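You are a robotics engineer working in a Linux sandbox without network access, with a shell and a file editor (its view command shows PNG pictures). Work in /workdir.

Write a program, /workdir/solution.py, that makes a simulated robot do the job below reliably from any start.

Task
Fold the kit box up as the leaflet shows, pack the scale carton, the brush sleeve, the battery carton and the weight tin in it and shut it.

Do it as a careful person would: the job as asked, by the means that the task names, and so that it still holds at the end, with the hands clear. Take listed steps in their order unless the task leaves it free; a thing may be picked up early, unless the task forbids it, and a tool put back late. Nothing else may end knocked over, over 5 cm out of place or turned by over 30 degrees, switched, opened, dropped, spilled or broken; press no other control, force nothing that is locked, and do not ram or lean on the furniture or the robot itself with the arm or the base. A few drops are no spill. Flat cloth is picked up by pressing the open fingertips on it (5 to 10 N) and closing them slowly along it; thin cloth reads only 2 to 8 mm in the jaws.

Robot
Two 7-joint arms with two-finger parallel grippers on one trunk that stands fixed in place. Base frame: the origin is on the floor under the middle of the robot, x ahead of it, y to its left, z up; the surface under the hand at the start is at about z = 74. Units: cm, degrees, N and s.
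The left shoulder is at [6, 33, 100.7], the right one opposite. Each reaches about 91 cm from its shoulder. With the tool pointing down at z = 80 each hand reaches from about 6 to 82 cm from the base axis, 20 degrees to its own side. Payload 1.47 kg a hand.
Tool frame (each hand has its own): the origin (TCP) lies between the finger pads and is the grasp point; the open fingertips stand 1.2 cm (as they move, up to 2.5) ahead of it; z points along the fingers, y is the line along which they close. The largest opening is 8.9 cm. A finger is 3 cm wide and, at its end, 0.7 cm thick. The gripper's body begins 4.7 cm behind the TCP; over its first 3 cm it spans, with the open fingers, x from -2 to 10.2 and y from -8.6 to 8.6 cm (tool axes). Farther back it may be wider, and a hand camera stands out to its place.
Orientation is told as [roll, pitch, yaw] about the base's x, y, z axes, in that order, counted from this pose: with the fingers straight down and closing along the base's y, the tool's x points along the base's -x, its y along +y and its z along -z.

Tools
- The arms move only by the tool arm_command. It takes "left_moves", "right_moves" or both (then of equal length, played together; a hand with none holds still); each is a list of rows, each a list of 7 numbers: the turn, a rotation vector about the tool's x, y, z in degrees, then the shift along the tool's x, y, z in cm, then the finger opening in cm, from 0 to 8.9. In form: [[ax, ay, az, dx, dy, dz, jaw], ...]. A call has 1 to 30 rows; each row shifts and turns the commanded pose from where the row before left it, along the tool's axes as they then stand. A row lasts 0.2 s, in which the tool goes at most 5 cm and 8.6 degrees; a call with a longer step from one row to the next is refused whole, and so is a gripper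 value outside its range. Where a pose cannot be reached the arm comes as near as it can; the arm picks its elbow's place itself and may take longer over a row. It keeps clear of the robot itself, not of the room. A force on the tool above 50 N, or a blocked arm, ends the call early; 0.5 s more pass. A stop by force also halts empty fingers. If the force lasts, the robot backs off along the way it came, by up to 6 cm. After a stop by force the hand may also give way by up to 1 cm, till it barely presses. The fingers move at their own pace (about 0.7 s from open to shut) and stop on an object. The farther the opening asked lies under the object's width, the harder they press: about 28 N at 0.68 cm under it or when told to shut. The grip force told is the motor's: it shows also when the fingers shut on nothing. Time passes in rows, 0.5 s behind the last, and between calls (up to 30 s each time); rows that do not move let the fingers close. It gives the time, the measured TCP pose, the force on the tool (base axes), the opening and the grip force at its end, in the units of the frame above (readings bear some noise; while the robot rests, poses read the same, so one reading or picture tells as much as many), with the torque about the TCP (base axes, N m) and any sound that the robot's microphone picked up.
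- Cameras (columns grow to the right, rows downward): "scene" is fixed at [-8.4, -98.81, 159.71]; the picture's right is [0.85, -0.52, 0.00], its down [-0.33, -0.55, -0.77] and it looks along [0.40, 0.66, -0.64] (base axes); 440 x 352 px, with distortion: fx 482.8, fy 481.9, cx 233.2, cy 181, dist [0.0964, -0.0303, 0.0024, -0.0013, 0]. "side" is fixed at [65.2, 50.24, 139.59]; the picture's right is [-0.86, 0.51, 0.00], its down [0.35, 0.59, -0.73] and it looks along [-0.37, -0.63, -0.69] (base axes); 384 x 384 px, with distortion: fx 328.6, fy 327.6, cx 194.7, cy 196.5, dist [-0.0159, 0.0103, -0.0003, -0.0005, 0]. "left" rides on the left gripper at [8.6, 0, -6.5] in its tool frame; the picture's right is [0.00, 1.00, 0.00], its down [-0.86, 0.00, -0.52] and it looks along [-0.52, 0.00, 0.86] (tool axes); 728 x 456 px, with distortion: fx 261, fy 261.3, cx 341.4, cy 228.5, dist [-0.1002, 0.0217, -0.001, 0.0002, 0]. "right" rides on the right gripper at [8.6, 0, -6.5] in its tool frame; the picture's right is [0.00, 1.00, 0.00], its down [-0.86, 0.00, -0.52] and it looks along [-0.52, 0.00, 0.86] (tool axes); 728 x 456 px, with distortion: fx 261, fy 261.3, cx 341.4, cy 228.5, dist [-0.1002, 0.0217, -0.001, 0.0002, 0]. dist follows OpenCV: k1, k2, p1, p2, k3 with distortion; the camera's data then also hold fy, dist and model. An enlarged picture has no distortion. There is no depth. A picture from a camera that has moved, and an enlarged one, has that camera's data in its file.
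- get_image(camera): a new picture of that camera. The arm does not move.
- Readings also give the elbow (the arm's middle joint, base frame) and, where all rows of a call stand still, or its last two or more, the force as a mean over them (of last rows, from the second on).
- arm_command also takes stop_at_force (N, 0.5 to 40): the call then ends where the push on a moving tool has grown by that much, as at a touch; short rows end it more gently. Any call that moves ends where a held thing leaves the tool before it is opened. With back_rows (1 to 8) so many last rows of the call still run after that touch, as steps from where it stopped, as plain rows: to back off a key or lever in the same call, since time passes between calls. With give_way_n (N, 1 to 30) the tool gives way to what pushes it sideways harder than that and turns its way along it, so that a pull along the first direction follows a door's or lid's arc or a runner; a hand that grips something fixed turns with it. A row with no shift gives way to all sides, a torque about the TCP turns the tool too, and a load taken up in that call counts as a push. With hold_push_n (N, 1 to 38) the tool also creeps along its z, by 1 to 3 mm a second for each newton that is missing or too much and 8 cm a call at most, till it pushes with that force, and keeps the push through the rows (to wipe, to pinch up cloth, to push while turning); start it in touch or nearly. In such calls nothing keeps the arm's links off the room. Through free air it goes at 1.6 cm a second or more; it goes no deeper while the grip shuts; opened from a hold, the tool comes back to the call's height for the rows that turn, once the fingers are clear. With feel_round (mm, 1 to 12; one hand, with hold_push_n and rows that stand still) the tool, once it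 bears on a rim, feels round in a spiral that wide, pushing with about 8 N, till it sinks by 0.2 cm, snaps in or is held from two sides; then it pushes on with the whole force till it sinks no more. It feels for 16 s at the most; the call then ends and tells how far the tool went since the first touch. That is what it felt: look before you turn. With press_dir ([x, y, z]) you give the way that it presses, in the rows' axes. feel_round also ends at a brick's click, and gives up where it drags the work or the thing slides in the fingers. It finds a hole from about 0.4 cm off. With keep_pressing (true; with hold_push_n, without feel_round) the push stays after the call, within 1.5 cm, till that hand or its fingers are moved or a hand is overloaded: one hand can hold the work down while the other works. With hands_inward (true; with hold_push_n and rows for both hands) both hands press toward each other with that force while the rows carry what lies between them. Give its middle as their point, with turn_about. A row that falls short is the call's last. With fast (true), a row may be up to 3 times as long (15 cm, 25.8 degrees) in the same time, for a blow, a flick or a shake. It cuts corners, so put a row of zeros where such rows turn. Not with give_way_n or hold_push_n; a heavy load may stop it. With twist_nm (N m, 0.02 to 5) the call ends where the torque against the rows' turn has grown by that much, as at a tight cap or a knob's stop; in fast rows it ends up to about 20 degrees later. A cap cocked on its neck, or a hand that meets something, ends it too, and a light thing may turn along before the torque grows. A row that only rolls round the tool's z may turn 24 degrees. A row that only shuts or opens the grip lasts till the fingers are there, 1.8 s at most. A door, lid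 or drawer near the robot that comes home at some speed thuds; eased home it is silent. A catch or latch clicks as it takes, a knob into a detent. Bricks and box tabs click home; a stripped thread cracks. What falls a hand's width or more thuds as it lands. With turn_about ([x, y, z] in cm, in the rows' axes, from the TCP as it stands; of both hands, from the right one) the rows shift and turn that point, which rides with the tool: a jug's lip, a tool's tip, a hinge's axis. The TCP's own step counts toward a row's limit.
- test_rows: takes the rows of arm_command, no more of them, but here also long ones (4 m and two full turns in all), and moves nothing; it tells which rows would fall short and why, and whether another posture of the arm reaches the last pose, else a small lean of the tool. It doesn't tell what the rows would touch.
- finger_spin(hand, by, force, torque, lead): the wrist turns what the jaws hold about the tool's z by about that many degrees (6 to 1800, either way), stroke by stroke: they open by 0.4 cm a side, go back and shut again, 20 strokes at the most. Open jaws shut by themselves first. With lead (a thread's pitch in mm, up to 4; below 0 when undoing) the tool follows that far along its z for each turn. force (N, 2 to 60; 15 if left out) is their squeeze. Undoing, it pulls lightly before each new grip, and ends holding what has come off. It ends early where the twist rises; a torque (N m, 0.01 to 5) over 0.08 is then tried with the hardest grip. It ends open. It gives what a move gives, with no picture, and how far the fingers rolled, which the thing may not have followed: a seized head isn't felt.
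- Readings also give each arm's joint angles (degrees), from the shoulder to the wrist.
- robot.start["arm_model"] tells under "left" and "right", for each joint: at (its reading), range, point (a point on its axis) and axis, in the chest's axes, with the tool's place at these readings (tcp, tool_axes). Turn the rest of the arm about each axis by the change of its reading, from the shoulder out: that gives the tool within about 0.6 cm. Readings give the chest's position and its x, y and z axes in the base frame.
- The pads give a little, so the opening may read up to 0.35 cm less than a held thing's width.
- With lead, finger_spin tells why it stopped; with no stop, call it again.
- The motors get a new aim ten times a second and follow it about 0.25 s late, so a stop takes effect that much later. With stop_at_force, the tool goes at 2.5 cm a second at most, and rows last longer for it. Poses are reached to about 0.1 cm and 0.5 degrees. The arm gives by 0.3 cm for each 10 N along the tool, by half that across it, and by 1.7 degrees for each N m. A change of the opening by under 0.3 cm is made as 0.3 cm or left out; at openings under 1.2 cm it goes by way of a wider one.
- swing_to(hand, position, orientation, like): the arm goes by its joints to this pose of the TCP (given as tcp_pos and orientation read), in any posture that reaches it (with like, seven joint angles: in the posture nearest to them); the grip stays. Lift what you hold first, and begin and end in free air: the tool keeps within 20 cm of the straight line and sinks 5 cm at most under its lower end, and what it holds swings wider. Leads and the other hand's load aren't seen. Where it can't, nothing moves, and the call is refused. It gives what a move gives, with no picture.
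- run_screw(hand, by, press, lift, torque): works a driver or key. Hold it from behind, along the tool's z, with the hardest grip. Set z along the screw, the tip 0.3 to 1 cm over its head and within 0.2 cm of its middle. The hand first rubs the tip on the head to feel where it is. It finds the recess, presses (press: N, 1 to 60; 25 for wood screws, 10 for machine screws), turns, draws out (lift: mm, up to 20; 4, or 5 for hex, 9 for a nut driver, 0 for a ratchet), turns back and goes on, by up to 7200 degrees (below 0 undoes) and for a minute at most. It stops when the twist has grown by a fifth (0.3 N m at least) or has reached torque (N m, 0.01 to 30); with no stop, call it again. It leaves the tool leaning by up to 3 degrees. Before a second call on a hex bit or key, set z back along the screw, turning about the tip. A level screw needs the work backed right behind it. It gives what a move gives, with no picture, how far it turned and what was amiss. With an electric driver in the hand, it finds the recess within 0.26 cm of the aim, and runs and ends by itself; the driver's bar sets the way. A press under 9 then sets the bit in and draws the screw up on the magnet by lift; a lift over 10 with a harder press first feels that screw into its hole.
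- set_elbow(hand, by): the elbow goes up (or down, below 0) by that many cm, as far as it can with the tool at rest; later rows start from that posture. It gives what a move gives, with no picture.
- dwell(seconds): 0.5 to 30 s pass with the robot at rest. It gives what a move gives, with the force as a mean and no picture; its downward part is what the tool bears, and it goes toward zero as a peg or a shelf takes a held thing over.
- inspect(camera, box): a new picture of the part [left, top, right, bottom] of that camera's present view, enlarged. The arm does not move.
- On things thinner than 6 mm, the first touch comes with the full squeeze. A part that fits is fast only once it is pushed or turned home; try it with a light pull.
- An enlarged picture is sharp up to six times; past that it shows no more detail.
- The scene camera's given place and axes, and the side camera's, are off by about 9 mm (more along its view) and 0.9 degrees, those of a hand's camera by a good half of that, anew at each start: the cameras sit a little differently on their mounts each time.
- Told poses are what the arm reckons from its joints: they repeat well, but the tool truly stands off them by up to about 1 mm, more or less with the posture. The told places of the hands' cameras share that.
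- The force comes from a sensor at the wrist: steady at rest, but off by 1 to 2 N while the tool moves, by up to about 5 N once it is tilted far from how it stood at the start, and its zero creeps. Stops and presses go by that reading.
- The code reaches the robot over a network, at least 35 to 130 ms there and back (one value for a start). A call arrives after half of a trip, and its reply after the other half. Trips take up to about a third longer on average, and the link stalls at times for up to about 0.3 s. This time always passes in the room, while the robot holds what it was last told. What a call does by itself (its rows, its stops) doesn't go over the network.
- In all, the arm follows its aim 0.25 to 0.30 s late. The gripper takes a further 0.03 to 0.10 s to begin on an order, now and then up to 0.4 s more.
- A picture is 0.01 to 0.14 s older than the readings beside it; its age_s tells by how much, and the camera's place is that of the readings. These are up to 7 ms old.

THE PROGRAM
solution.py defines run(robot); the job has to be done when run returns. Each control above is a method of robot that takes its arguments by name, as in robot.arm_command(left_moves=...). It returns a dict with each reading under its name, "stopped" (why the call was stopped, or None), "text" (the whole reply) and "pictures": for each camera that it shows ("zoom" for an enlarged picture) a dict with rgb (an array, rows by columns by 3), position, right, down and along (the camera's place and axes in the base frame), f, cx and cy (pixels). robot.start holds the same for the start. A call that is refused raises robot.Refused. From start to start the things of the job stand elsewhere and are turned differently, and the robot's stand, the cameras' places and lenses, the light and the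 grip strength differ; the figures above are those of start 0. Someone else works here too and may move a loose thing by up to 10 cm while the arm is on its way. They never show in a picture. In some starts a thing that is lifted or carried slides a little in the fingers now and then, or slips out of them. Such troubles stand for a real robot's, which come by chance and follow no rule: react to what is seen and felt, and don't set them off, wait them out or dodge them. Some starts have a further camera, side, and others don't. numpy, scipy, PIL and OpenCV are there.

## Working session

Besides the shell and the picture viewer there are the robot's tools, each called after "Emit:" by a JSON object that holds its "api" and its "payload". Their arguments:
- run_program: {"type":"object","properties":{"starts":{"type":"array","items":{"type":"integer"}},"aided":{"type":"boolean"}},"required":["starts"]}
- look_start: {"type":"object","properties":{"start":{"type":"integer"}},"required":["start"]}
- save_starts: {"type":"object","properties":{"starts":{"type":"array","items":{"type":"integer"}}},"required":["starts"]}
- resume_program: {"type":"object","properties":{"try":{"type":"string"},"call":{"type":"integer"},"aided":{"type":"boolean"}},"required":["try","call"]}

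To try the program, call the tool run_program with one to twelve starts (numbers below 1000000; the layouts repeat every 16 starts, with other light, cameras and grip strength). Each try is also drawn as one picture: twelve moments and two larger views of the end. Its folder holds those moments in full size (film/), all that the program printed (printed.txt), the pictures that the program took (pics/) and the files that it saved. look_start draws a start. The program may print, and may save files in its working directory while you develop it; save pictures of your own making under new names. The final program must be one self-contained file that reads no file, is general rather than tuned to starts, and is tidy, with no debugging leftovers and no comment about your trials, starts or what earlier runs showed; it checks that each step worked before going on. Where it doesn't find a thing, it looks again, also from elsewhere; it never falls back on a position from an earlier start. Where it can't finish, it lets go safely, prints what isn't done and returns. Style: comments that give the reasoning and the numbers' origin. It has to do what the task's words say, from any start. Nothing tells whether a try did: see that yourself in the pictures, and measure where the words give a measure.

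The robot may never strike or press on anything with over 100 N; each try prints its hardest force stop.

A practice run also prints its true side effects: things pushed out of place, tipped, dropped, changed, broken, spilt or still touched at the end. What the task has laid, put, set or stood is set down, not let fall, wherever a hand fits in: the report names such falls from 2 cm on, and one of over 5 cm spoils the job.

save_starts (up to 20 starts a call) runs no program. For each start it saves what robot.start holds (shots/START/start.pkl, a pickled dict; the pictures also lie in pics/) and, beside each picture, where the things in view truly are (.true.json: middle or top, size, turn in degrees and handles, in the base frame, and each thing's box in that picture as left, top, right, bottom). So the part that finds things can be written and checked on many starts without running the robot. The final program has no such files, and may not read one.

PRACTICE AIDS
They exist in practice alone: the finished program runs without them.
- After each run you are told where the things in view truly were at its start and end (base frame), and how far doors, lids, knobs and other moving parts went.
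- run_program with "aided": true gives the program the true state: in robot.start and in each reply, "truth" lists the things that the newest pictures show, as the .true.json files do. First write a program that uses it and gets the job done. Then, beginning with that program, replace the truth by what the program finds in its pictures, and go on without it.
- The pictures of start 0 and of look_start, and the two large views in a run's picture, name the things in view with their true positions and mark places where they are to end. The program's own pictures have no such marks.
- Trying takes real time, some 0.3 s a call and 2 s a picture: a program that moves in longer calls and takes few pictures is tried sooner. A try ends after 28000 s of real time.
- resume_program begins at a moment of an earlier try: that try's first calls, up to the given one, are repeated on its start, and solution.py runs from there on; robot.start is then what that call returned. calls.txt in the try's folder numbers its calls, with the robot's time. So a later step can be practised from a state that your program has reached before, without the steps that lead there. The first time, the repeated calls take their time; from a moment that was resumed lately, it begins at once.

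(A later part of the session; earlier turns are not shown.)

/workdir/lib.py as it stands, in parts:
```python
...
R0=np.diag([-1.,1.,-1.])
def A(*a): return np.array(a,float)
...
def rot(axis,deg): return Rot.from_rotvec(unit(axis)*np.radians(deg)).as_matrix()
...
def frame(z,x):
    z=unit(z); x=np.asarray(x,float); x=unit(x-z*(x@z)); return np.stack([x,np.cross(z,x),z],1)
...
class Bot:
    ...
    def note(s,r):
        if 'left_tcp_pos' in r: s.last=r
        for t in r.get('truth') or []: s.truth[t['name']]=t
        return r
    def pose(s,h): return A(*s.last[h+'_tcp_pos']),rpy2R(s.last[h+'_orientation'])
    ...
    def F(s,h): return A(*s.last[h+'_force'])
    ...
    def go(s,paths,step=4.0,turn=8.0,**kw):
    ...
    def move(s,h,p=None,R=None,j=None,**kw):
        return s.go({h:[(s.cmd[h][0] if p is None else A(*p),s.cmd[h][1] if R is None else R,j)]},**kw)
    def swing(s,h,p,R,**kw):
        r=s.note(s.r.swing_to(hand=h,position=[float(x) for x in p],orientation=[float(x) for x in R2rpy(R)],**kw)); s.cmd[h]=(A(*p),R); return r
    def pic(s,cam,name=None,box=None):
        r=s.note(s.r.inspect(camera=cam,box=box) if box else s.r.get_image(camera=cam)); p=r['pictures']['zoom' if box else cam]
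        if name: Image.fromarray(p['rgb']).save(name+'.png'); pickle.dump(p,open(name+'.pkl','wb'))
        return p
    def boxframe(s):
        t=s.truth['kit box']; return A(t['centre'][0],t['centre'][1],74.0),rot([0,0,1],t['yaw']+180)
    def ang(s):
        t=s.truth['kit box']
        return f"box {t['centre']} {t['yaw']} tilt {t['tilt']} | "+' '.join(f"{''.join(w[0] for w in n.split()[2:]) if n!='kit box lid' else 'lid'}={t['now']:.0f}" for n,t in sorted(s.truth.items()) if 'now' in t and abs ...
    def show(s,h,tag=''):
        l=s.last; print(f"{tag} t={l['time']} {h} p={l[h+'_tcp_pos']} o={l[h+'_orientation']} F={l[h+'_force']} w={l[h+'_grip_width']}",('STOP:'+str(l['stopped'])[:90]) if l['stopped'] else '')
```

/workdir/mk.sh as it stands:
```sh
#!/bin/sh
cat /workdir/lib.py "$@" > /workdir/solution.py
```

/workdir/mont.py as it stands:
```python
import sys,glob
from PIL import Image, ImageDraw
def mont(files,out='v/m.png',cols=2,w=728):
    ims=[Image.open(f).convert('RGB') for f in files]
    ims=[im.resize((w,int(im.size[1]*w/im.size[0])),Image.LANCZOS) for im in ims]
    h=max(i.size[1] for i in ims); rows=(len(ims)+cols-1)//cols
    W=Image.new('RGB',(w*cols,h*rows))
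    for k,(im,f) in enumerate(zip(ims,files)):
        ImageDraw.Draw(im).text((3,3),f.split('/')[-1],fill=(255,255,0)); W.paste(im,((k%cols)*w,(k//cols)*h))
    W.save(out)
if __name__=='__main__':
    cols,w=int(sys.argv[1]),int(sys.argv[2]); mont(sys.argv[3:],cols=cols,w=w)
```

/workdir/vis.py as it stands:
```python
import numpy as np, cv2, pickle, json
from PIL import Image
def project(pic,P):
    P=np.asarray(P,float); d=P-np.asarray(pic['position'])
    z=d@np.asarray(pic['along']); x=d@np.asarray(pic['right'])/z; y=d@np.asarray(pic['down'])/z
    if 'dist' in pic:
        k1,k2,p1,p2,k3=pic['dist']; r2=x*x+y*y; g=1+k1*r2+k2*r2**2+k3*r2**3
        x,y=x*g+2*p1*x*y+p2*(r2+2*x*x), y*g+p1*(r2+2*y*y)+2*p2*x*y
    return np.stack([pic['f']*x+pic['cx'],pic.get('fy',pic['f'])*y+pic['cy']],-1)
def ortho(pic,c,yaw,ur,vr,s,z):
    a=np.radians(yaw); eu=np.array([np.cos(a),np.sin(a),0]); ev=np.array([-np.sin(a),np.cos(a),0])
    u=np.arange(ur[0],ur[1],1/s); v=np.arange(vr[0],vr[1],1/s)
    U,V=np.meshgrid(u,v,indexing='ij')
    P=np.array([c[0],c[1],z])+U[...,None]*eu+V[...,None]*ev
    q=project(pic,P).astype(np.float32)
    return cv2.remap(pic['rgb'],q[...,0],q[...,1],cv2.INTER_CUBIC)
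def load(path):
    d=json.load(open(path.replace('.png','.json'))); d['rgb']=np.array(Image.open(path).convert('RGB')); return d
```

View /workdir/v/m.png

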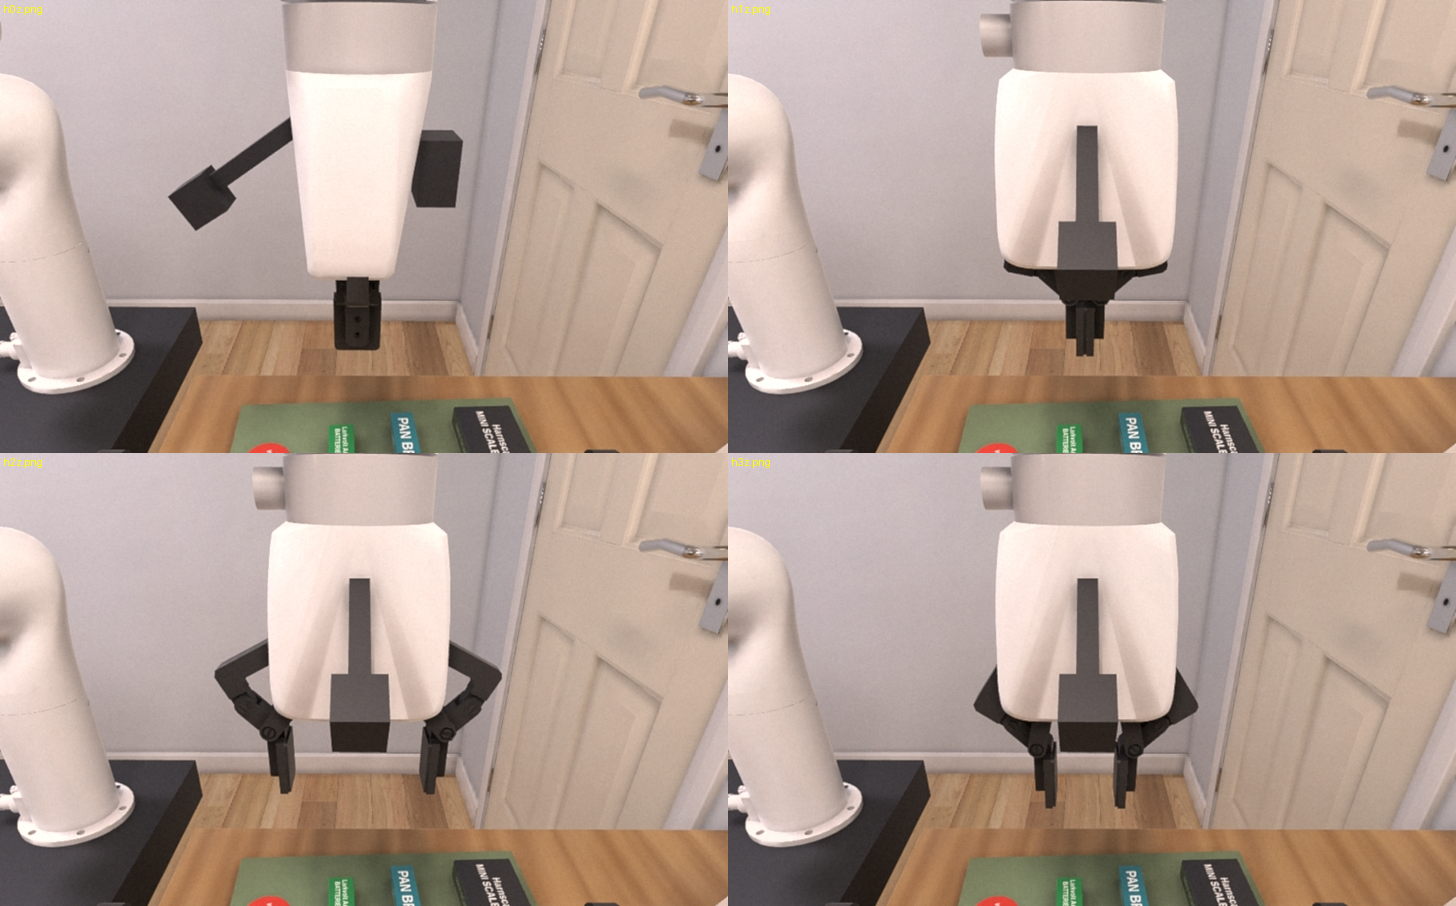

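```bash
cd /workdir; cat > exp/e2.py <<'EOF'
def run(robot):
    b=Bot(robot)
    b.move('left',[40,20,104],R0,0.0)
    R=rot([1,0,0],31)@frame([0,1,0.0],[0,0,1])
    cam=A(40,-18,98)
    b.swing('right',cam-R@A(8.6,0,-6.5),R)
    b.move('left',[40,16,98],R0)
    def shot(n):
        b.move('left'); b.show('left',n)
        b.pic('right',n+'a',[280,160,400,270]); b.pic('right',n+'b',[220,40,460,270]); pickle.dump(b.pose('left'),open(n+'.pose','wb'))
    shot('h0')
    b.move('left',None,rot([0,0,1],-90)@R0); shot('h1')
    b.move('left',j=8.9); b.move('left'); shot('h2')
    b.move('left',j=3.0); b.move('left'); shot('h3')
EOF
./mk.sh exp/e2.py
```

```text
(no output)
```

Emit:
{"api": "run_program", "payload": {"starts": [0]}}

```text
start 0: the program crashed; ended at 1 s after 2 calls; force stops 0; side effects: none; picture: runs/005_start0/film.png
truly, at the start (base frame, cm): kit box middle [37.5, -12.6, 74.1], turned -176.0 degrees; scale carton middle [52.7, 16.9, 75.9], turned -87.0 degrees; kit box inside top [37.5, -12.8, 74.3], turned -176.0 degrees; brush sleeve middle [44.7, 16.5, 75.7], turned -87.0 degrees; battery carton middle [38.6, 17.2, 75.7], turned -87.0 degrees; weight tin middle [32.2, 14.9, 75.8], turned -87.0 degrees; kit box left side middle [49.8, -11.7, 74.1], turned to 0.0 degrees (shut 90.0, open 0.0); goods board middle [42.7, 16.4, 74.4], turned -87.0 degrees; kit box left back ear middle [50.5, -22.0, 74.1], turned to 0.0 degrees (shut 90.0, open 0.0); kit box back wall middle [38.2, -22.9, 74.1], turned to -0.0 degrees (shut 90.0, open 0.0); kit box left front ear middle [49.0, -1.5, 74.1], turned to -0.0 degrees (shut 90.0, open 0.0); kit box front wall middle [36.7, -2.3, 74.1], turned to -0.0 degrees (shut 90.0, open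 0.0); kit box wall top middle [36.5, 0.7, 74.1], turned to -0.0 degrees (shut 90.0, open 0.0); leaflet middle [71.8, -10.2, 87.3], turned -88.0 degrees; kit box right side middle [25.2, -13.5, 74.1], turned to 0.0 degrees (shut 90.0, open 0.0); kit box left lid wing middle [50.1, -32.2, 74.1], turned to 0.0 degrees (shut 90.0, open 0.0)
truly, at the end (base frame, cm): kit box middle [37.5, -12.6, 74.1], turned -176.0 degrees; scale carton middle [52.7, 16.9, 75.9], turned -87.0 degrees; kit box inside top [37.5, -12.8, 74.3], turned -176.0 degrees; brush sleeve middle [44.7, 16.5, 75.7], turned -87.0 degrees; battery carton middle [38.6, 17.2, 75.7], turned -87.0 degrees; weight tin middle [32.2, 14.9, 75.8], turned -87.0 degrees; goods board middle [42.7, 16.4, 74.4], turned -87.0 degrees; kit box left side middle [49.8, -11.7, 74.1], turned to 0.0 degrees (shut 90.0, open 0.0); kit box left back ear middle [50.5, -22.0, 74.1], turned to 0.0 degrees (shut 90.0, open 0.0); kit box back wall middle [38.2, -22.9, 74.1], turned to -0.0 degrees (shut 90.0, open 0.0); kit box inner wall middle [36.3, 3.6, 74.1], turned to -0.0 degrees (shut 90.0, open 0.0); kit box left front ear middle [49.0, -1.5, 74.1], turned to -0.0 degrees (shut 90.0, open 0.0); kit box front wall middle [36.7, -2.3, 74.1], turned to -0.0 degrees (shut 90.0, open 0.0); kit box wall top middle [36.5, 0.7, 74.1], turned to -0.0 degrees (shut 90.0, open 0.0); leaflet middle [71.8, -10.2, 87.3], turned -88.0 degrees; kit box right side middle [25.2, -13.5, 74.1], turned to 0.0 degrees (shut 90.0, open 0.0)
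truly, parts that move: kit box left side turns from 90 (shut) to 0 (open) degrees: 0 at the start, 0 to 0 on the way, 0 at the end; kit box left back ear turns from 90 (shut) to 0 (open) degrees: 0 at the start, 0 to 0 on the way, 0 at the end; kit box back wall turns from 90 (shut) to 0 (open) degrees: -0 at the start, -0 to -0 on the way, -0 at the end; kit box left front ear turns from 90 (shut) to 0 (open) degrees: -0 at the start, -0 to -0 on the way, -0 at the end; kit box front wall turns from 90 (shut) to 0 (open) degrees: -0 at the start, -0 to -0 on the way, -0 at the end; kit box wall top turns from 90 (shut) to 0 (open) degrees: -0 at the start, -0 to -0 on the way, -0 at the end; kit box right side turns from 90 (shut) to 0 (open) degrees: 0 at the start, 0 to 0 on the way, 0 at the end; kit box left lid wing turns from 90 (shut) to 0 (open) degrees: 0 at the start, 0 to 0 on the way, 0 at the end
Traceback (most recent call last):
  File "solution.py", line 72, in run
    b.swing('right',cam-R@A(8.6,0,-6.5),R)
    ~~~~~~~^^^^^^^^^^^^^^^^^^^^^^^^^^^^^^^
  File "solution.py", line 55, in swing
    r=s.note(s.r.swing_to(hand=h,position=[float(x) for x in p],orientation=[float(x) for x in R2rpy(R)],**kw)); s.cmd[h]=(A(*p),R); return r
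             ~~~~~~~~~~~~^^^^^^^^^^^^^^^^^^^^^^^^^^^^^^^^^^^^^^^^^^^^^^^^^^^^^^^^^^^^^^^^^^^^^^^^^^^^^^^^^^^^^
Refused: it found no way there; nothing moved
```

```bash
cd /workdir; cat > exp/e2.py <<'EOF'
def run(robot):
    b=Bot(robot)
    b.move('left',[40,25,104],R0,0.0)
    R=frame([0,1,-0.02],[0,0,1])
    b.swing('right',[40,-10,100],R)
    cam=A(40,-10,100)+R@A(8.6,0,-6.5); al=R@A(-0.52,0,0.86)
    T=rot([1,0,0],-32)
    b.move('left',cam+al*32,T@R0)
    def shot(n):
        b.move('left'); b.show('left',n)
        b.pic('right',n+'a',[280,165,400,265]); b.pic('right',n+'b',[220,40,460,270]); pickle.dump(b.pose('left'),open(n+'.pose','wb'))
    shot('h0')
    b.move('left',None,T@rot([0,0,1],-90)@R0); shot('h1')
    b.move('left',j=8.9); b.move('left'); shot('h2')
    b.move('left',j=3.0); b.move('left'); shot('h3')
EOF
./mk.sh exp/e2.py
```

```text
(no output)
```

Emit:
{"api": "run_program", "payload": {"starts": [0], "aided": true}}

```text
start 0: the program ran to its end; ended at 17 s after 20 calls; force stops 0; side effects: none; picture: runs/006_start0/film.png
truly, at the start (base frame, cm): kit box middle [37.5, -12.6, 74.1], turned -176.0 degrees; scale carton middle [52.7, 16.9, 75.9], turned -87.0 degrees; kit box inside top [37.5, -12.8, 74.3], turned -176.0 degrees; brush sleeve middle [44.7, 16.5, 75.7], turned -87.0 degrees; battery carton middle [38.6, 17.2, 75.7], turned -87.0 degrees; weight tin middle [32.2, 14.9, 75.8], turned -87.0 degrees; kit box left side middle [49.8, -11.7, 74.1], turned to 0.0 degrees (shut 90.0, open 0.0); goods board middle [42.7, 16.4, 74.4], turned -87.0 degrees; kit box left back ear middle [50.5, -22.0, 74.1], turned to 0.0 degrees (shut 90.0, open 0.0); kit box back wall middle [38.2, -22.9, 74.1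], turned to -0.0 degrees (shut 90.0, open 0.0); kit box left front ear middle [49.0, -1.5, 74.1], turned to -0.0 degrees (shut 90.0, open 0.0); kit box front wall middle [36.7, -2.3, 74.1], turned to -0.0 degrees (shut 90.0, open 0.0); kit box wall top middle [36.5, 0.7, 74.1], turned to -0.0 degrees (shut 90.0, open 0.0); leaflet middle [71.8, -10.2, 87.3], turned -88.0 degrees; kit box right side middle [25.2, -13.5, 74.1], turned to 0.0 degrees (shut 90.0, open 0.0); kit box left lid wing middle [50.1, -32.2, 74.1], turned to 0.0 degrees (shut 90.0, open 0.0)
truly, at the end (base frame, cm): kit box middle [37.5, -12.6, 74.1], turned -176.0 degrees; scale carton middle [52.7, 16.9, 75.9], turned -87.0 degrees; kit box inside top [37.5, -12.8, 74.3], turned -176.0 degrees; brush sleeve middle [44.7, 16.5, 75.7], turned -87.0 degrees; battery carton middle [38.6, 17.2, 75.7], turned -87.0 degrees; weight tin middle [32.2, 14.9, 75.8], turned -87.0 degrees; goods board middle [42.7, 16.4, 74.4], turned -87.0 degrees; kit box inner wall middle [36.3, 3.6, 74.1], turned to -0.0 degrees (shut 90.0, open 0.0); kit box wall top middle [36.5, 0.7, 74.1], turned to -0.0 degrees (shut 90.0, open 0.0); kit box front wall middle [36.7, -2.3, 74.1], turned to -0.0 degrees (shut 90.0, open 0.0); kit box left front ear middle [49.0, -1.5, 74.1], turned to -0.0 degrees (shut 90.0, open 0.0); kit box right front ear middle [24.5, -3.2, 74.1], turned to -0.0 degrees (shut 90.0, open 0.0); kit box left side middle [49.8, -11.7, 74.1], turned to 0.0 degrees (shut 90.0, open 0.0); kit box back wall middle [38.2, -22.9, 74.1], turned to -0.0 degrees (shut 90.0, open 0.0); kit box right side middle [25.2, -13.5, 74.1], turned to 0.0 degrees (shut 90.0, open 0.0); kit box left back ear middle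 [50.5, -22.0, 74.1], turned to 0.0 degrees (shut 90.0, open 0.0)
truly, parts that move: kit box left side turns from 90 (shut) to 0 (open) degrees: 0 at the start, 0 to 0 on the way, 0 at the end; kit box left back ear turns from 90 (shut) to 0 (open) degrees: 0 at the start, 0 to 0 on the way, 0 at the end; kit box back wall turns from 90 (shut) to 0 (open) degrees: -0 at the start, -0 to -0 on the way, -0 at the end; kit box left front ear turns from 90 (shut) to 0 (open) degrees: -0 at the start, -0 to -0 on the way, -0 at the end; kit box front wall turns from 90 (shut) to 0 (open) degrees: -0 at the start, -0 to -0 on the way, -0 at the end; kit box wall top turns from 90 (shut) to 0 (open) degrees: -0 at the start, -0 to -0 on the way, -0 at the end; kit box right side turns from 90 (shut) to 0 (open) degrees: 0 at the start, 0 to 0 on the way, 0 at the end; kit box left lid wing turns from 90 (shut) to 0 (open) degrees: 0 at the start, 0 to 0 on the way, 0 at the end
h0 t=5.5 left p=[40.01, 10.88, 91.51] o=[-32.0, 0.1, -0.1] F=[0.3, -0.3, -0.2] w=0.0 
h1 t=9.4 left p=[39.99, 10.81, 91.58] o=[-11.3, -30.0, -68.4] F=[0.5, -0.4, -0.3] w=0.0 
h2 t=13.1 left p=[39.96, 10.76, 91.58] o=[-11.3, -30.0, -68.4] F=[0.3, -0.5, -0.1] w=8.88 
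h3 t=16.3 left p=[39.96, 10.77, 91.6] o=[-11.3, -30.0, -68.4] F=[0.4, -0.6, -0.1] w=3.0
```

```bash
cd /workdir; sed -i 's/rot(\[0,0,1\],-90)/rot([0,0,1],90)/' exp/e2.py; ./mk.sh exp/e2.py
```

```text
(no output)
```

Emit:
{"api": "run_program", "payload": {"starts": [0], "aided": true}}

```text
start 0: the program ran to its end; ended at 17 s after 20 calls; force stops 0; side effects: none; picture: runs/007_start0/film.png
truly, at the start (base frame, cm): kit box middle [37.5, -12.6, 74.1], turned -176.0 degrees; scale carton middle [52.7, 16.9, 75.9], turned -87.0 degrees; kit box inside top [37.5, -12.8, 74.3], turned -176.0 degrees; brush sleeve middle [44.7, 16.5, 75.7], turned -87.0 degrees; battery carton middle [38.6, 17.2, 75.7], turned -87.0 degrees; weight tin middle [32.2, 14.9, 75.8], turned -87.0 degrees; kit box left side middle [49.8, -11.7, 74.1], turned to 0.0 degrees (shut 90.0, open 0.0); goods board middle [42.7, 16.4, 74.4], turned -87.0 degrees; kit box left back ear middle [50.5, -22.0, 74.1], turned to 0.0 degrees (shut 90.0, open 0.0); kit box back wall middle [38.2, -22.9, 74.1], turned to -0.0 degrees (shut 90.0, open 0.0); kit box left front ear middle [49.0, -1.5, 74.1], turned to -0.0 degrees (shut 90.0, open 0.0); kit box front wall middle [36.7, -2.3, 74.1], turned to -0.0 degrees (shut 90.0, open 0.0); kit box wall top middle [36.5, 0.7, 74.1], turned to -0.0 degrees (shut 90.0, open 0.0); leaflet middle [71.8, -10.2, 87.3], turned -88.0 degrees; kit box right side middle [25.2, -13.5, 74.1], turned to 0.0 degrees (shut 90.0, open 0.0); kit box left lid wing middle [50.1, -32.2, 74.1], turned to 0.0 degrees (shut 90.0, open 0.0)
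truly, at the end (base frame, cm): kit box middle [37.5, -12.6, 74.1], turned -176.0 degrees; scale carton middle [52.7, 16.9, 75.9], turned -87.0 degrees; kit box inside top [37.5, -12.8, 74.3], turned -176.0 degrees; brush sleeve middle [44.7, 16.5, 75.7], turned -87.0 degrees; battery carton middle [38.6, 17.2, 75.7], turned -87.0 degrees; weight tin middle [32.2, 14.9, 75.8], turned -87.0 degrees; goods board middle [42.7, 16.4, 74.4], turned -87.0 degrees; kit box inner wall middle [36.3, 3.6, 74.1], turned to -0.0 degrees (shut 90.0, open 0.0); kit box wall top middle [36.5, 0.7, 74.1], turned to -0.0 degrees (shut 90.0, open 0.0); kit box front wall middle [36.7, -2.3, 74.1], turned to -0.0 degrees (shut 90.0, open 0.0); kit box left front ear middle [49.0, -1.5, 74.1], turned to -0.0 degrees (shut 90.0, open 0.0); kit box right front ear middle [24.5, -3.2, 74.1], turned to -0.0 degrees (shut 90.0, open 0.0); kit box left side middle [49.8, -11.7, 74.1], turned to 0.0 degrees (shut 90.0, open 0.0); kit box back wall middle [38.2, -22.9, 74.1], turned to -0.0 degrees (shut 90.0, open 0.0); kit box right side middle [25.2, -13.5, 74.1], turned to 0.0 degrees (shut 90.0, open 0.0); kit box left back ear middle [50.5, -22.0, 74.1], turned to 0.0 degrees (shut 90.0, open 0.0)
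truly, parts that move: kit box left side turns from 90 (shut) to 0 (open) degrees: 0 at the start, 0 to 0 on the way, 0 at the end; kit box left back ear turns from 90 (shut) to 0 (open) degrees: 0 at the start, 0 to 0 on the way, 0 at the end; kit box back wall turns from 90 (shut) to 0 (open) degrees: -0 at the start, -0 to -0 on the way, -0 at the end; kit box left front ear turns from 90 (shut) to 0 (open) degrees: -0 at the start, -0 to -0 on the way, -0 at the end; kit box front wall turns from 90 (shut) to 0 (open) degrees: -0 at the start, -0 to -0 on the way, -0 at the end; kit box wall top turns from 90 (shut) to 0 (open) degrees: -0 at the start, -0 to -0 on the way, -0 at the end; kit box right side turns from 90 (shut) to 0 (open) degrees: 0 at the start, 0 to 0 on the way, 0 at the end; kit box left lid wing turns from 90 (shut) to 0 (open) degrees: 0 at the start, 0 to 0 on the way, 0 at the end
h0 t=5.5 left p=[40.01, 10.88, 91.51] o=[-32.0, 0.1, -0.1] F=[0.3, -0.3, -0.2] w=0.0 
h1 t=9.8 left p=[40.0, 10.87, 91.53] o=[-0.2, 31.8, 89.7] F=[0.2, -0.2, -0.6] w=0.0 
h2 t=13.2 left p=[39.99, 10.84, 91.53] o=[-0.1, 32.1, 89.7] F=[0.5, -0.3, -0.7] w=8.88 
h3 t=16.6 left p=[39.99, 10.84, 91.53] o=[-0.1, 32.1, 89.7] F=[0.4, -0.3, -0.7] w=3.0
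```

```bash
cd /workdir; python3 -c "
from vis import *
import glob
d=sorted(glob.glob('runs/*'))[-1]
def view(n,k,ax,ur,zr,S,off=0):
    p=pickle.load(open(f'{d}/{n}{k}.pkl','rb')); P0,R=pickle.load(open(f'{d}/{n}.pose','rb'))
    u=np.arange(*ur,1/S); z=np.arange(*zr,1/S); U,Z=np.meshgrid(u,z)
    P=P0+U[...,None]*R[:,ax]+Z[...,None]*R[:,2]+off*R[:,1-ax]
    q=project(p,P).astype(np.float32); o=cv2.remap(p['rgb'],q[...,0],q[...,1],cv2.INTER_CUBIC)
    o=(255*(o/255.)**0.6).astype(np.uint8); g=o.copy()
    st=1 if S>30 else 2
    for a in range(ur[0],ur[1],st): x=int((a-ur[0])*S); cv2.line(g,(x,0),(x,9999),(0,255,0)); cv2.putText(o,str(a),(x,12),0,0.4,(255,0,0))
    for a in range(zr[0],zr[1],st): y=int((a-zr[0])*S); cv2.line(g,(0,y),(9999,y),(0,255,0)); cv2.putText(o,str(a),(0,y),0,0.4,(255,0,0))
    return cv2.addWeighted(o,0.8,g,0.2,0)
r1=np.hstack([view('h1','a',1,(-6,6),(-6,4),45),view('h2','a',1,(-9,9),(-6,4),45),view('h0','a',0,(-4,4),(-6,4),45)])
r2=np.hstack([view('h0','b',0,(-8,12),(-20,4),25),view('h2','b',1,(-10,10),(-20,4),25),view('h3','b',1,(-10,10),(-20,4),25)])
W=np.zeros((r1.shape[0]+r2.shape[0],max(r1.shape[1],r2.shape[1]),3),np.uint8); W[:r1.shape[0],:r1.shape[1]]=r1; W[r1.shape[0]:,:r2.shape[1]]=r2
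Image.fromarray(W).save('v/m.png')
"
```

```text
(no output)
```

View /workdir/v/m.png

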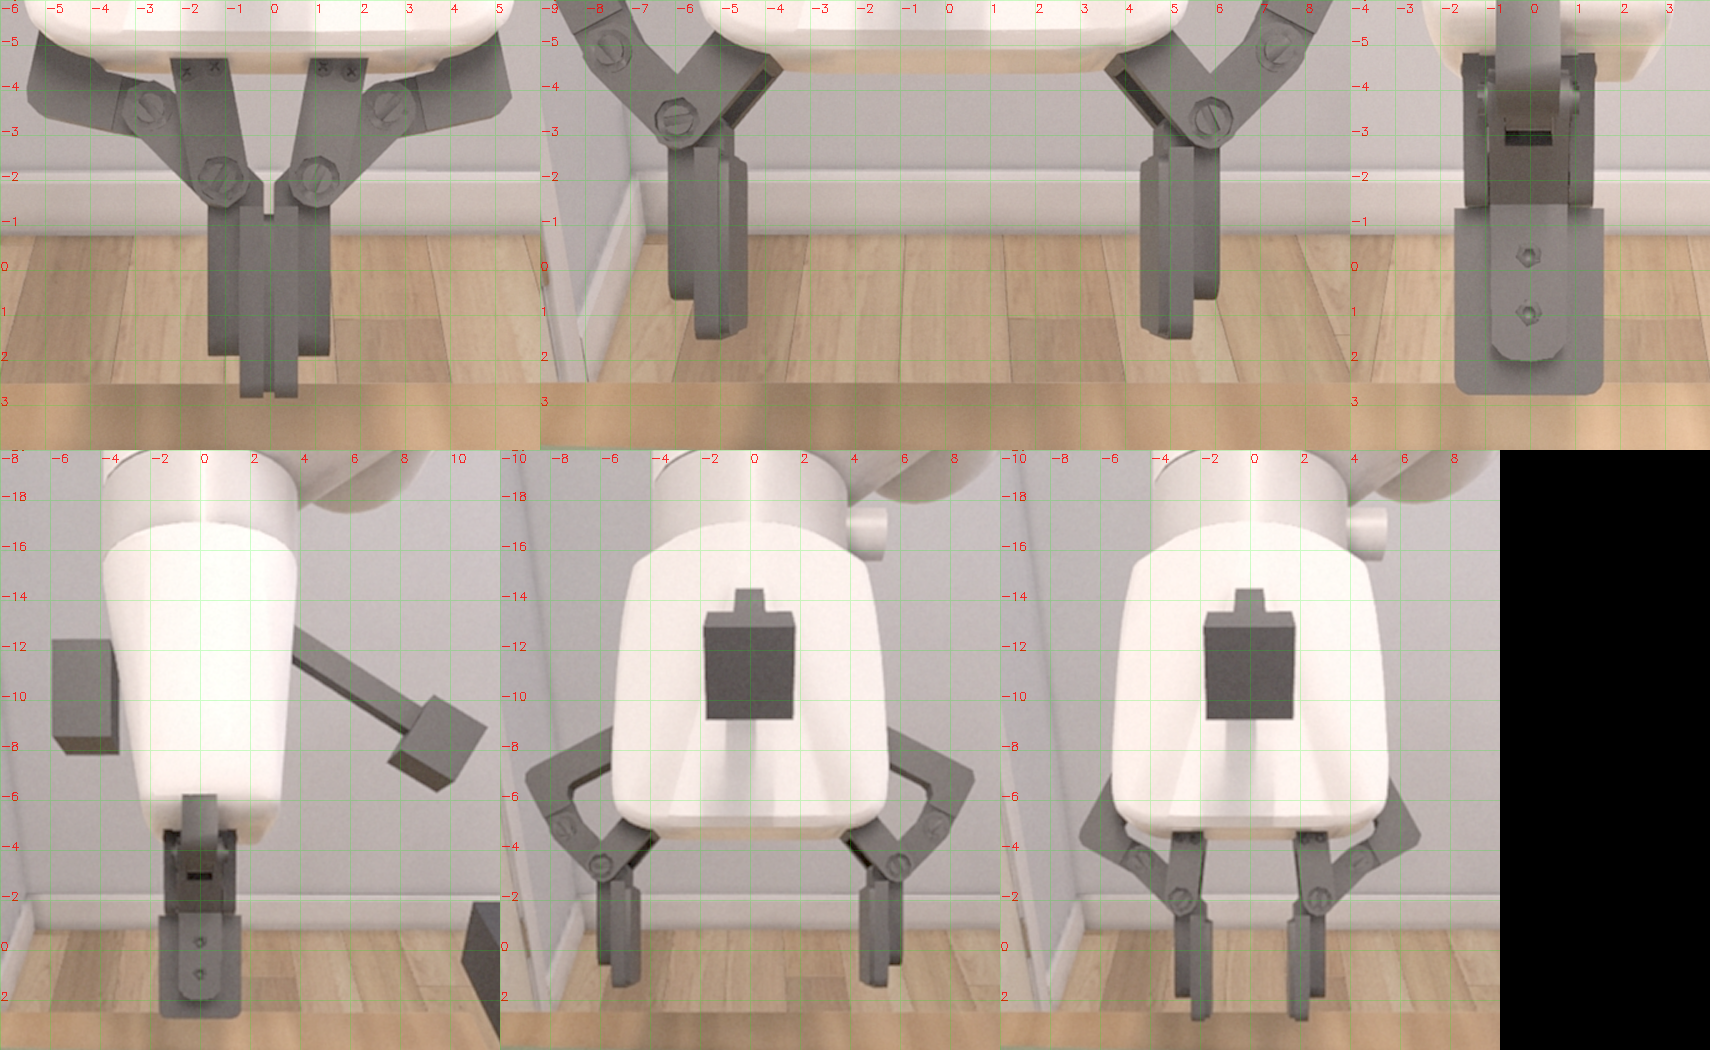

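```bash
cd /workdir
cat > exp/e3.py <<'EOF'
def run(robot):
    b=Bot(robot); c,B=b.boxframe()
    W=lambda u,v,z: c+B@A(u,v,z)
    # left holds the base, leaning toward +v and +u
    RL=B@rot([0,1,0],10)@rot([1,0,0],-20)@rot([0,0,1],0)@R0
    tipL=W(2,3,0.3)
    b.move('right',W(-14,-8,22),B@rot([0,0,1],90)@R0,0.0)
    b.move('left',tipL-RL[:,2]*2.5+A(0,0,15),RL,0.0)
    b.move('left',tipL-RL[:,2]*2.5+A(0,0,1.5))
    b.move('left',tipL-RL[:,2]*2.5+A(0,0,-0.3),step=0.3,stop_at_force=4); b.show('left','touch')
    b.go({'left':[b.cmd['left']+(0.0,)]*5},hold_push_n=20,keep_pressing=True,press_dir=list(RL.T@A(0,0,-1))); b.show('left','press')
    RR=B@rot([0,0,1],90)@R0
    b.move('right',W(-16.3,-2,2.5+8),RR); b.move('right',W(-16.3,-2,2.5+0.8)); b.show('right')
    b.move('right',W(-16.3,-2,2.5-0.5),step=0.1,stop_at_force=3); b.show('right','table')
    z0=b.pose('right')[0][2]
    b.move('right'); b.show('right','table')
    b.move('right',b.cmd['right'][0]+A(0,0,0.03)); b.show('right','up')
    b.move('right',b.cmd['right'][0]+B@A(1.5,0,0),step=0.1,stop_at_force=4); b.show('right','edge'); print(B.T@(b.pose('right')[0]-c)); print(b.last['text'][:300]); print(b.ang())
    p0=b.pose('right')[0]+B@A(0.05,0,0); L=5.35
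    for th in [4,8,12,16,20,25,30,40,50,60]:
        t=np.radians(th)
        b.move('right',p0+B@A(L*(1-np.cos(t))+0.15*np.sin(t)*0,0,L*np.sin(t))); b.show('right',str(th)); print('   ',b.F('left'),b.ang())
    b.pic('scene','s1'); b.pic('right','r1')
    b.move('right',b.cmd['right'][0]+B@A(-4,0,1)); print(b.ang())
    for k in range(3): b.note(robot.dwell(seconds=3)); print(b.ang())
EOF
./mk.sh exp/e3.py
```

```text
(no output)
```

Emit:
{"api": "run_program", "payload": {"starts": [7], "aided": true}}

```text
start 7: the program ran to its end; ended at 43 s after 27 calls; force stops 0; side effects: kit is still touched; picture: runs/008_start7/film.png
truly, at the start (base frame, cm): kit box middle [46.5, -15.5, 74.1], turned -179.0 degrees; scale carton middle [54.6, 13.2, 75.9], turned -90.0 degrees; kit box inside top [46.5, -15.7, 74.3], turned -179.0 degrees; brush sleeve middle [46.6, 13.2, 75.7], turned -90.0 degrees; battery carton middle [40.6, 14.1, 75.7], turned -90.0 degrees; weight tin middle [34.1, 12.1, 75.8], turned -90.0 degrees; kit box right side middle [34.2, -15.7, 74.1], turned to 0.0 degrees (shut 90.0, open 0.0); kit box back wall middle [46.7, -25.9, 74.1], turned to -0.0 degrees (shut 90.0, open 0.0); kit box front wall middle [46.4, -5.2, 74.1], turned to -0.0 degrees (shut 90.0, open 0.0); kit box right back ear middle [34.4, -26.0, 74.1], turned to 0.0 degrees (shut 90.0, open 0.0); kit box right front ear middle [34.1, -5.5, 74.1], turned to -0.0 degrees (shut 90.0, open 0.0); kit box wall top middle [46.3, -2.2, 74.1], turned to -0.0 degrees (shut 90.0, open 0.0); kit box left side middle [58.9, -15.4, 74.1], turned to 0.0 degrees (shut 90.0, open 0.0); kit box inner wall middle [46.3, 0.7, 74.1], turned to -0.0 degrees (shut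 90.0, open 0.0); kit box left back ear middle [59.0, -25.6, 74.1], turned to 0.0 degrees (shut 90.0, open 0.0); kit box lid middle [46.8, -35.7, 74.1], turned to 0.0 degrees (shut 90.0, open 0.0)
truly, at the end (base frame, cm): kit box middle [46.7, -15.7, 74.1], turned -179.0 degrees; scale carton middle [54.6, 13.2, 75.9], turned -90.0 degrees; kit box inside top [46.7, -15.9, 74.3], turned -179.0 degrees; brush sleeve middle [46.6, 13.2, 75.7], turned -90.0 degrees; battery carton middle [40.6, 14.1, 75.7], turned -90.0 degrees; weight tin middle [34.1, 12.1, 75.8], turned -90.0 degrees; kit box front wall middle [46.6, -5.4, 74.2], turned to 0.0 degrees (shut 90.0, open 0.0); kit box wall top middle [46.6, -2.4, 74.2], turned to -0.0 degrees (shut 90.0, open 0.0); kit box left side middle [59.1, -15.6, 74.2], turned to 0.0 degrees (shut 90.0, open 0.0); kit box left front ear middle [58.9, -5.3, 74.2], turned to 0.0 degrees (shut 90.0, open 0.0); kit box inner wall middle [46.5, 0.5, 74.2], turned to -0.0 degrees (shut 90.0, open 0.0); kit box back wall middle [46.9, -26.1, 74.1], turned to 0.0 degrees (shut 90.0, open 0.0); kit box right side middle [34.4, -15.9, 74.2], turned to 0.0 degrees (shut 90.0, open 0.0); kit box right front ear middle [34.3, -5.7, 74.2], turned to 0.0 degrees (shut 90.0, open 0.0); kit box left back ear middle [59.2, -25.8, 74.2], turned to 0.0 degrees (shut 90.0, open 0.0); kit box right back ear middle [34.6, -26.2, 74.2], turned to 0.0 degrees (shut 90.0, open 0.0)
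truly, parts that move: kit box right side turns from 90 (shut) to 0 (open) degrees: 0 at the start, 0 to 0 on the way, 0 at the end; kit box back wall turns from 90 (shut) to 0 (open) degrees: -0 at the start, -0 to -0 on the way, 0 at the end; kit box front wall turns from 90 (shut) to 0 (open) degrees: -0 at the start, -0 to -0 on the way, 0 at the end; kit box right back ear turns from 90 (shut) to 0 (open) degrees: 0 at the start, 0 to 0 on the way, 0 at the end; kit box right front ear turns from 90 (shut) to 0 (open) degrees: -0 at the start, -0 to -0 on the way, 0 at the end; kit box wall top turns from 90 (shut) to 0 (open) degrees: -0 at the start, -0 to -0 on the way, -0 at the end; kit box left side turns from 90 (shut) to 0 (open) degrees: 0 at the start, 0 to 0 on the way, 0 at the end; kit box inner wall turns from 90 (shut) to 0 (open) degrees: -0 at the start, -0 to -0 on the way, -0 at the end
9] o=[-20.5, 9.4, 0.8] F=[-5.4, 6.0, 19.5] w=0.0 
 t=12.9 right p=[31.95, -22.5, 93.81] o=[0.3, 0.4, 90.3] F=[0.1, 0.3, 0.4] w=0.0 
table t=16.3 right p=[31.71, -22.28, 92.91] o=[0.5, 0.9, 89.8] F=[-0.2, 0.0, 0.1] w=0.0 
table t=17.4 right p=[31.72, -22.29, 92.92] o=[0.5, 0.9, 89.8] F=[-0.1, 0.2, 0.1] w=0.0 
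up t=18.4 right p=[31.72, -22.29, 92.92] o=[0.5, 0.9, 89.8] F=[-0.1, 0.1, 0.0] w=0.0 
edge t=19.9 right p=[32.04, -22.2, 92.95] o=[0.5, 0.9, 89.8] F=[-0.4, 0.1, 0.2] w=0.0 
[-14.57  -6.45  18.95]
time: 19.9
left_tcp_pos: [49.03, -11.71, 76.69]
left_orientation: [-20.6, 9.3, 0.9]
left_force: [-4.8, 5.5, 19.1]
left_still pressing with: 20
left_wrist_torque: [-0.08, -0.1, 0.03]
left_grip_width: 0.0
left_gripper_force: 20.1
left_joint angles: [52.9, 41.6, -14.9, 95.5, 46.0, 45.7, -168.7]
left_el
box [46.7, -15.7, 74.1] -179.0 tilt 0 | 
4 t=22.3 right p=[32.47, -26.41, 110.26] o=[0.5, 0.9, 89.8] F=[-0.1, 0.0, 0.2] w=0.0 
    [-4.8  5.6 19.3] box [46.7, -15.7, 74.1] -179.0 tilt 0 | 
8 t=23.4 right p=[32.47, -26.37, 110.6] o=[0.5, 0.9, 89.8] F=[-0.1, 0.0, 0.3] w=0.0 
    [-4.7  5.3 19. ] box [46.7, -15.7, 74.1] -179.0 tilt 0 | 
12 t=24.3 right p=[32.56, -26.36, 110.97] o=[0.5, 0.9, 89.8] F=[-0.1, 0.5, 0.2] w=0.0 
    [-4.4  5.  18.6] box [46.7, -15.7, 74.1] -179.0 tilt 0 | 
16 t=25.1 right p=[32.63, -26.34, 111.36] o=[0.5, 0.9, 89.8] F=[-0.3, 0.3, 0.1] w=0.0 
    [-4.4  5.2 19. ] box [46.7, -15.7, 74.1] -179.0 tilt 0 | 
20 t=26.1 right p=[32.8, -26.33, 111.69] o=[0.5, 0.9, 89.8] F=[-0.5, 0.2, 0.0] w=0.0 
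    [-4.5  5.3 19.2] box [46.7, -15.7, 74.1] -179.0 tilt 0 | 
25 t=27.0 right p=[32.98, -26.31, 112.14] o=[0.4, 0.9, 89.9] F=[-0.2, -0.1, 0.2] w=0.0 
    [-4.4  5.1 18.8] box [46.7, -15.7, 74.1] -179.0 tilt 0 | 
30 t=27.9 right p=[33.16, -26.3, 112.54] o=[0.5, 0.9, 89.8] F=[-0.2, -0.1, 0.0] w=0.0 
    [-4.2  4.9 18.7] box [46.7, -15.7, 74.1] -179.0 tilt 0 | 
40 t=28.8 right p=[33.67, -26.32, 113.31] o=[0.5, 0.9, 89.9] F=[-0.2, -0.1, 0.3] w=0.0 
    [-4.3  5.  18.8] box [46.7, -15.7, 74.1] -179.0 tilt 0 | 
50 t=29.7 right p=[34.35, -26.32, 113.93] o=[0.5, 0.9, 89.8] F=[-0.5, 0.2, 0.0] w=0.0 
    [-4.3  5.  18.8] box [46.7, -15.7, 74.1] -179.0 tilt 0 | 
60 t=30.6 right p=[35.14, -26.35, 114.44] o=[0.5, 0.9, 89.8] F=[-0.1, 0.2, 0.3] w=0.0 
    [-4.1  5.1 18.7] box [46.7, -15.7, 74.1] -179.0 tilt 0 | 
box [46.7, -15.7, 74.1] -179.0 tilt 0 | 
box [46.7, -15.7, 74.1] -179.0 tilt 0 | 
box [46.7, -15.7, 74.1] -179.0 tilt 0 | 
box [46.7, -15.7, 74.1] -179.0 tilt 0 |
```

```bash
cd /workdir; cat > last.sh <<'EOF'
#!/bin/sh
ls -d /workdir/runs/* | tail -${1:-1} | head -1
EOF
chmod +x last.sh; d=$(./last.sh); cat $d/printed.txt | head -20
```

```text
touch t=9.5 left p=[48.89, -11.61, 76.87] o=[-20.0, 9.9, 0.9] F=[0.0, 0.3, 1.0] w=0.0 STOP:stopped in row 6 (left hand): the force on the tool changed by as much as was asked; the c
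press t=11.2 left p=[49.01, -11.69, 76.69] o=[-20.5, 9.4, 0.8] F=[-5.4, 6.0, 19.5] w=0.0 
 t=12.9 right p=[31.95, -22.5, 93.81] o=[0.3, 0.4, 90.3] F=[0.1, 0.3, 0.4] w=0.0 
table t=16.3 right p=[31.71, -22.28, 92.91] o=[0.5, 0.9, 89.8] F=[-0.2, 0.0, 0.1] w=0.0 
table t=17.4 right p=[31.72, -22.29, 92.92] o=[0.5, 0.9, 89.8] F=[-0.1, 0.2, 0.1] w=0.0 
up t=18.4 right p=[31.72, -22.29, 92.92] o=[0.5, 0.9, 89.8] F=[-0.1, 0.1, 0.0] w=0.0 
edge t=19.9 right p=[32.04, -22.2, 92.95] o=[0.5, 0.9, 89.8] F=[-0.4, 0.1, 0.2] w=0.0 
[-14.57  -6.45  18.95]
time: 19.9
left_tcp_pos: [49.03, -11.71, 76.69]
left_orientation: [-20.6, 9.3, 0.9]
left_force: [-4.8, 5.5, 19.1]
left_still pressing with: 20
left_wrist_torque: [-0.08, -0.1, 0.03]
left_grip_width: 0.0
left_gripper_force: 20.1
left_joint angles: [52.9, 41.6, -14.9, 95.5, 46.0, 45.7, -168.7]
left_el
box [46.7, -15.7, 74.1] -179.0 tilt 0 | 
4 t=22.3 right p=[32.47, -26.41, 110.26] o=[0.5, 0.9, 89.8] F=[-0.1, 0.0, 0.2] w=0.0 
```

```bash
cd /workdir; cat > exp/e4.py <<'EOF'
def run(robot):
    b=Bot(robot); c,B=b.boxframe()
    W=lambda u,v,z: c+B@A(u,v,z)
    RL=B@rot([0,1,0],10)@rot([1,0,0],-20)@rot([0,0,1],0)@R0
    tipL=W(2,3,0.3)
    r=b.move('right',W(-14,-8,22),B@rot([0,0,1],90)@R0,0.0); b.show('right')
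    r=b.move('left',tipL-RL[:,2]*2.5+A(0,0,1),RL,0.0); b.show('left')
    RR=B@rot([0,0,1],90)@R0
    rows,_=b.rows({'right':[(W(-16.3,-2,3.5),RR,0)]})
    r=robot.test_rows(right_moves=rows['right']); print(r)
    r=b.move('right',W(-16.3,-2,3.5),RR); print(r['text'])
    b.pic('scene','s'); b.pic('side','d')
EOF
./mk.sh exp/e4.py
```

```text
(no output)
```

Emit:
{"api": "resume_program", "payload": {"try": "008_start7", "call": 0, "aided": true}}

```text
refused: call: 1 to 27 in that try
```

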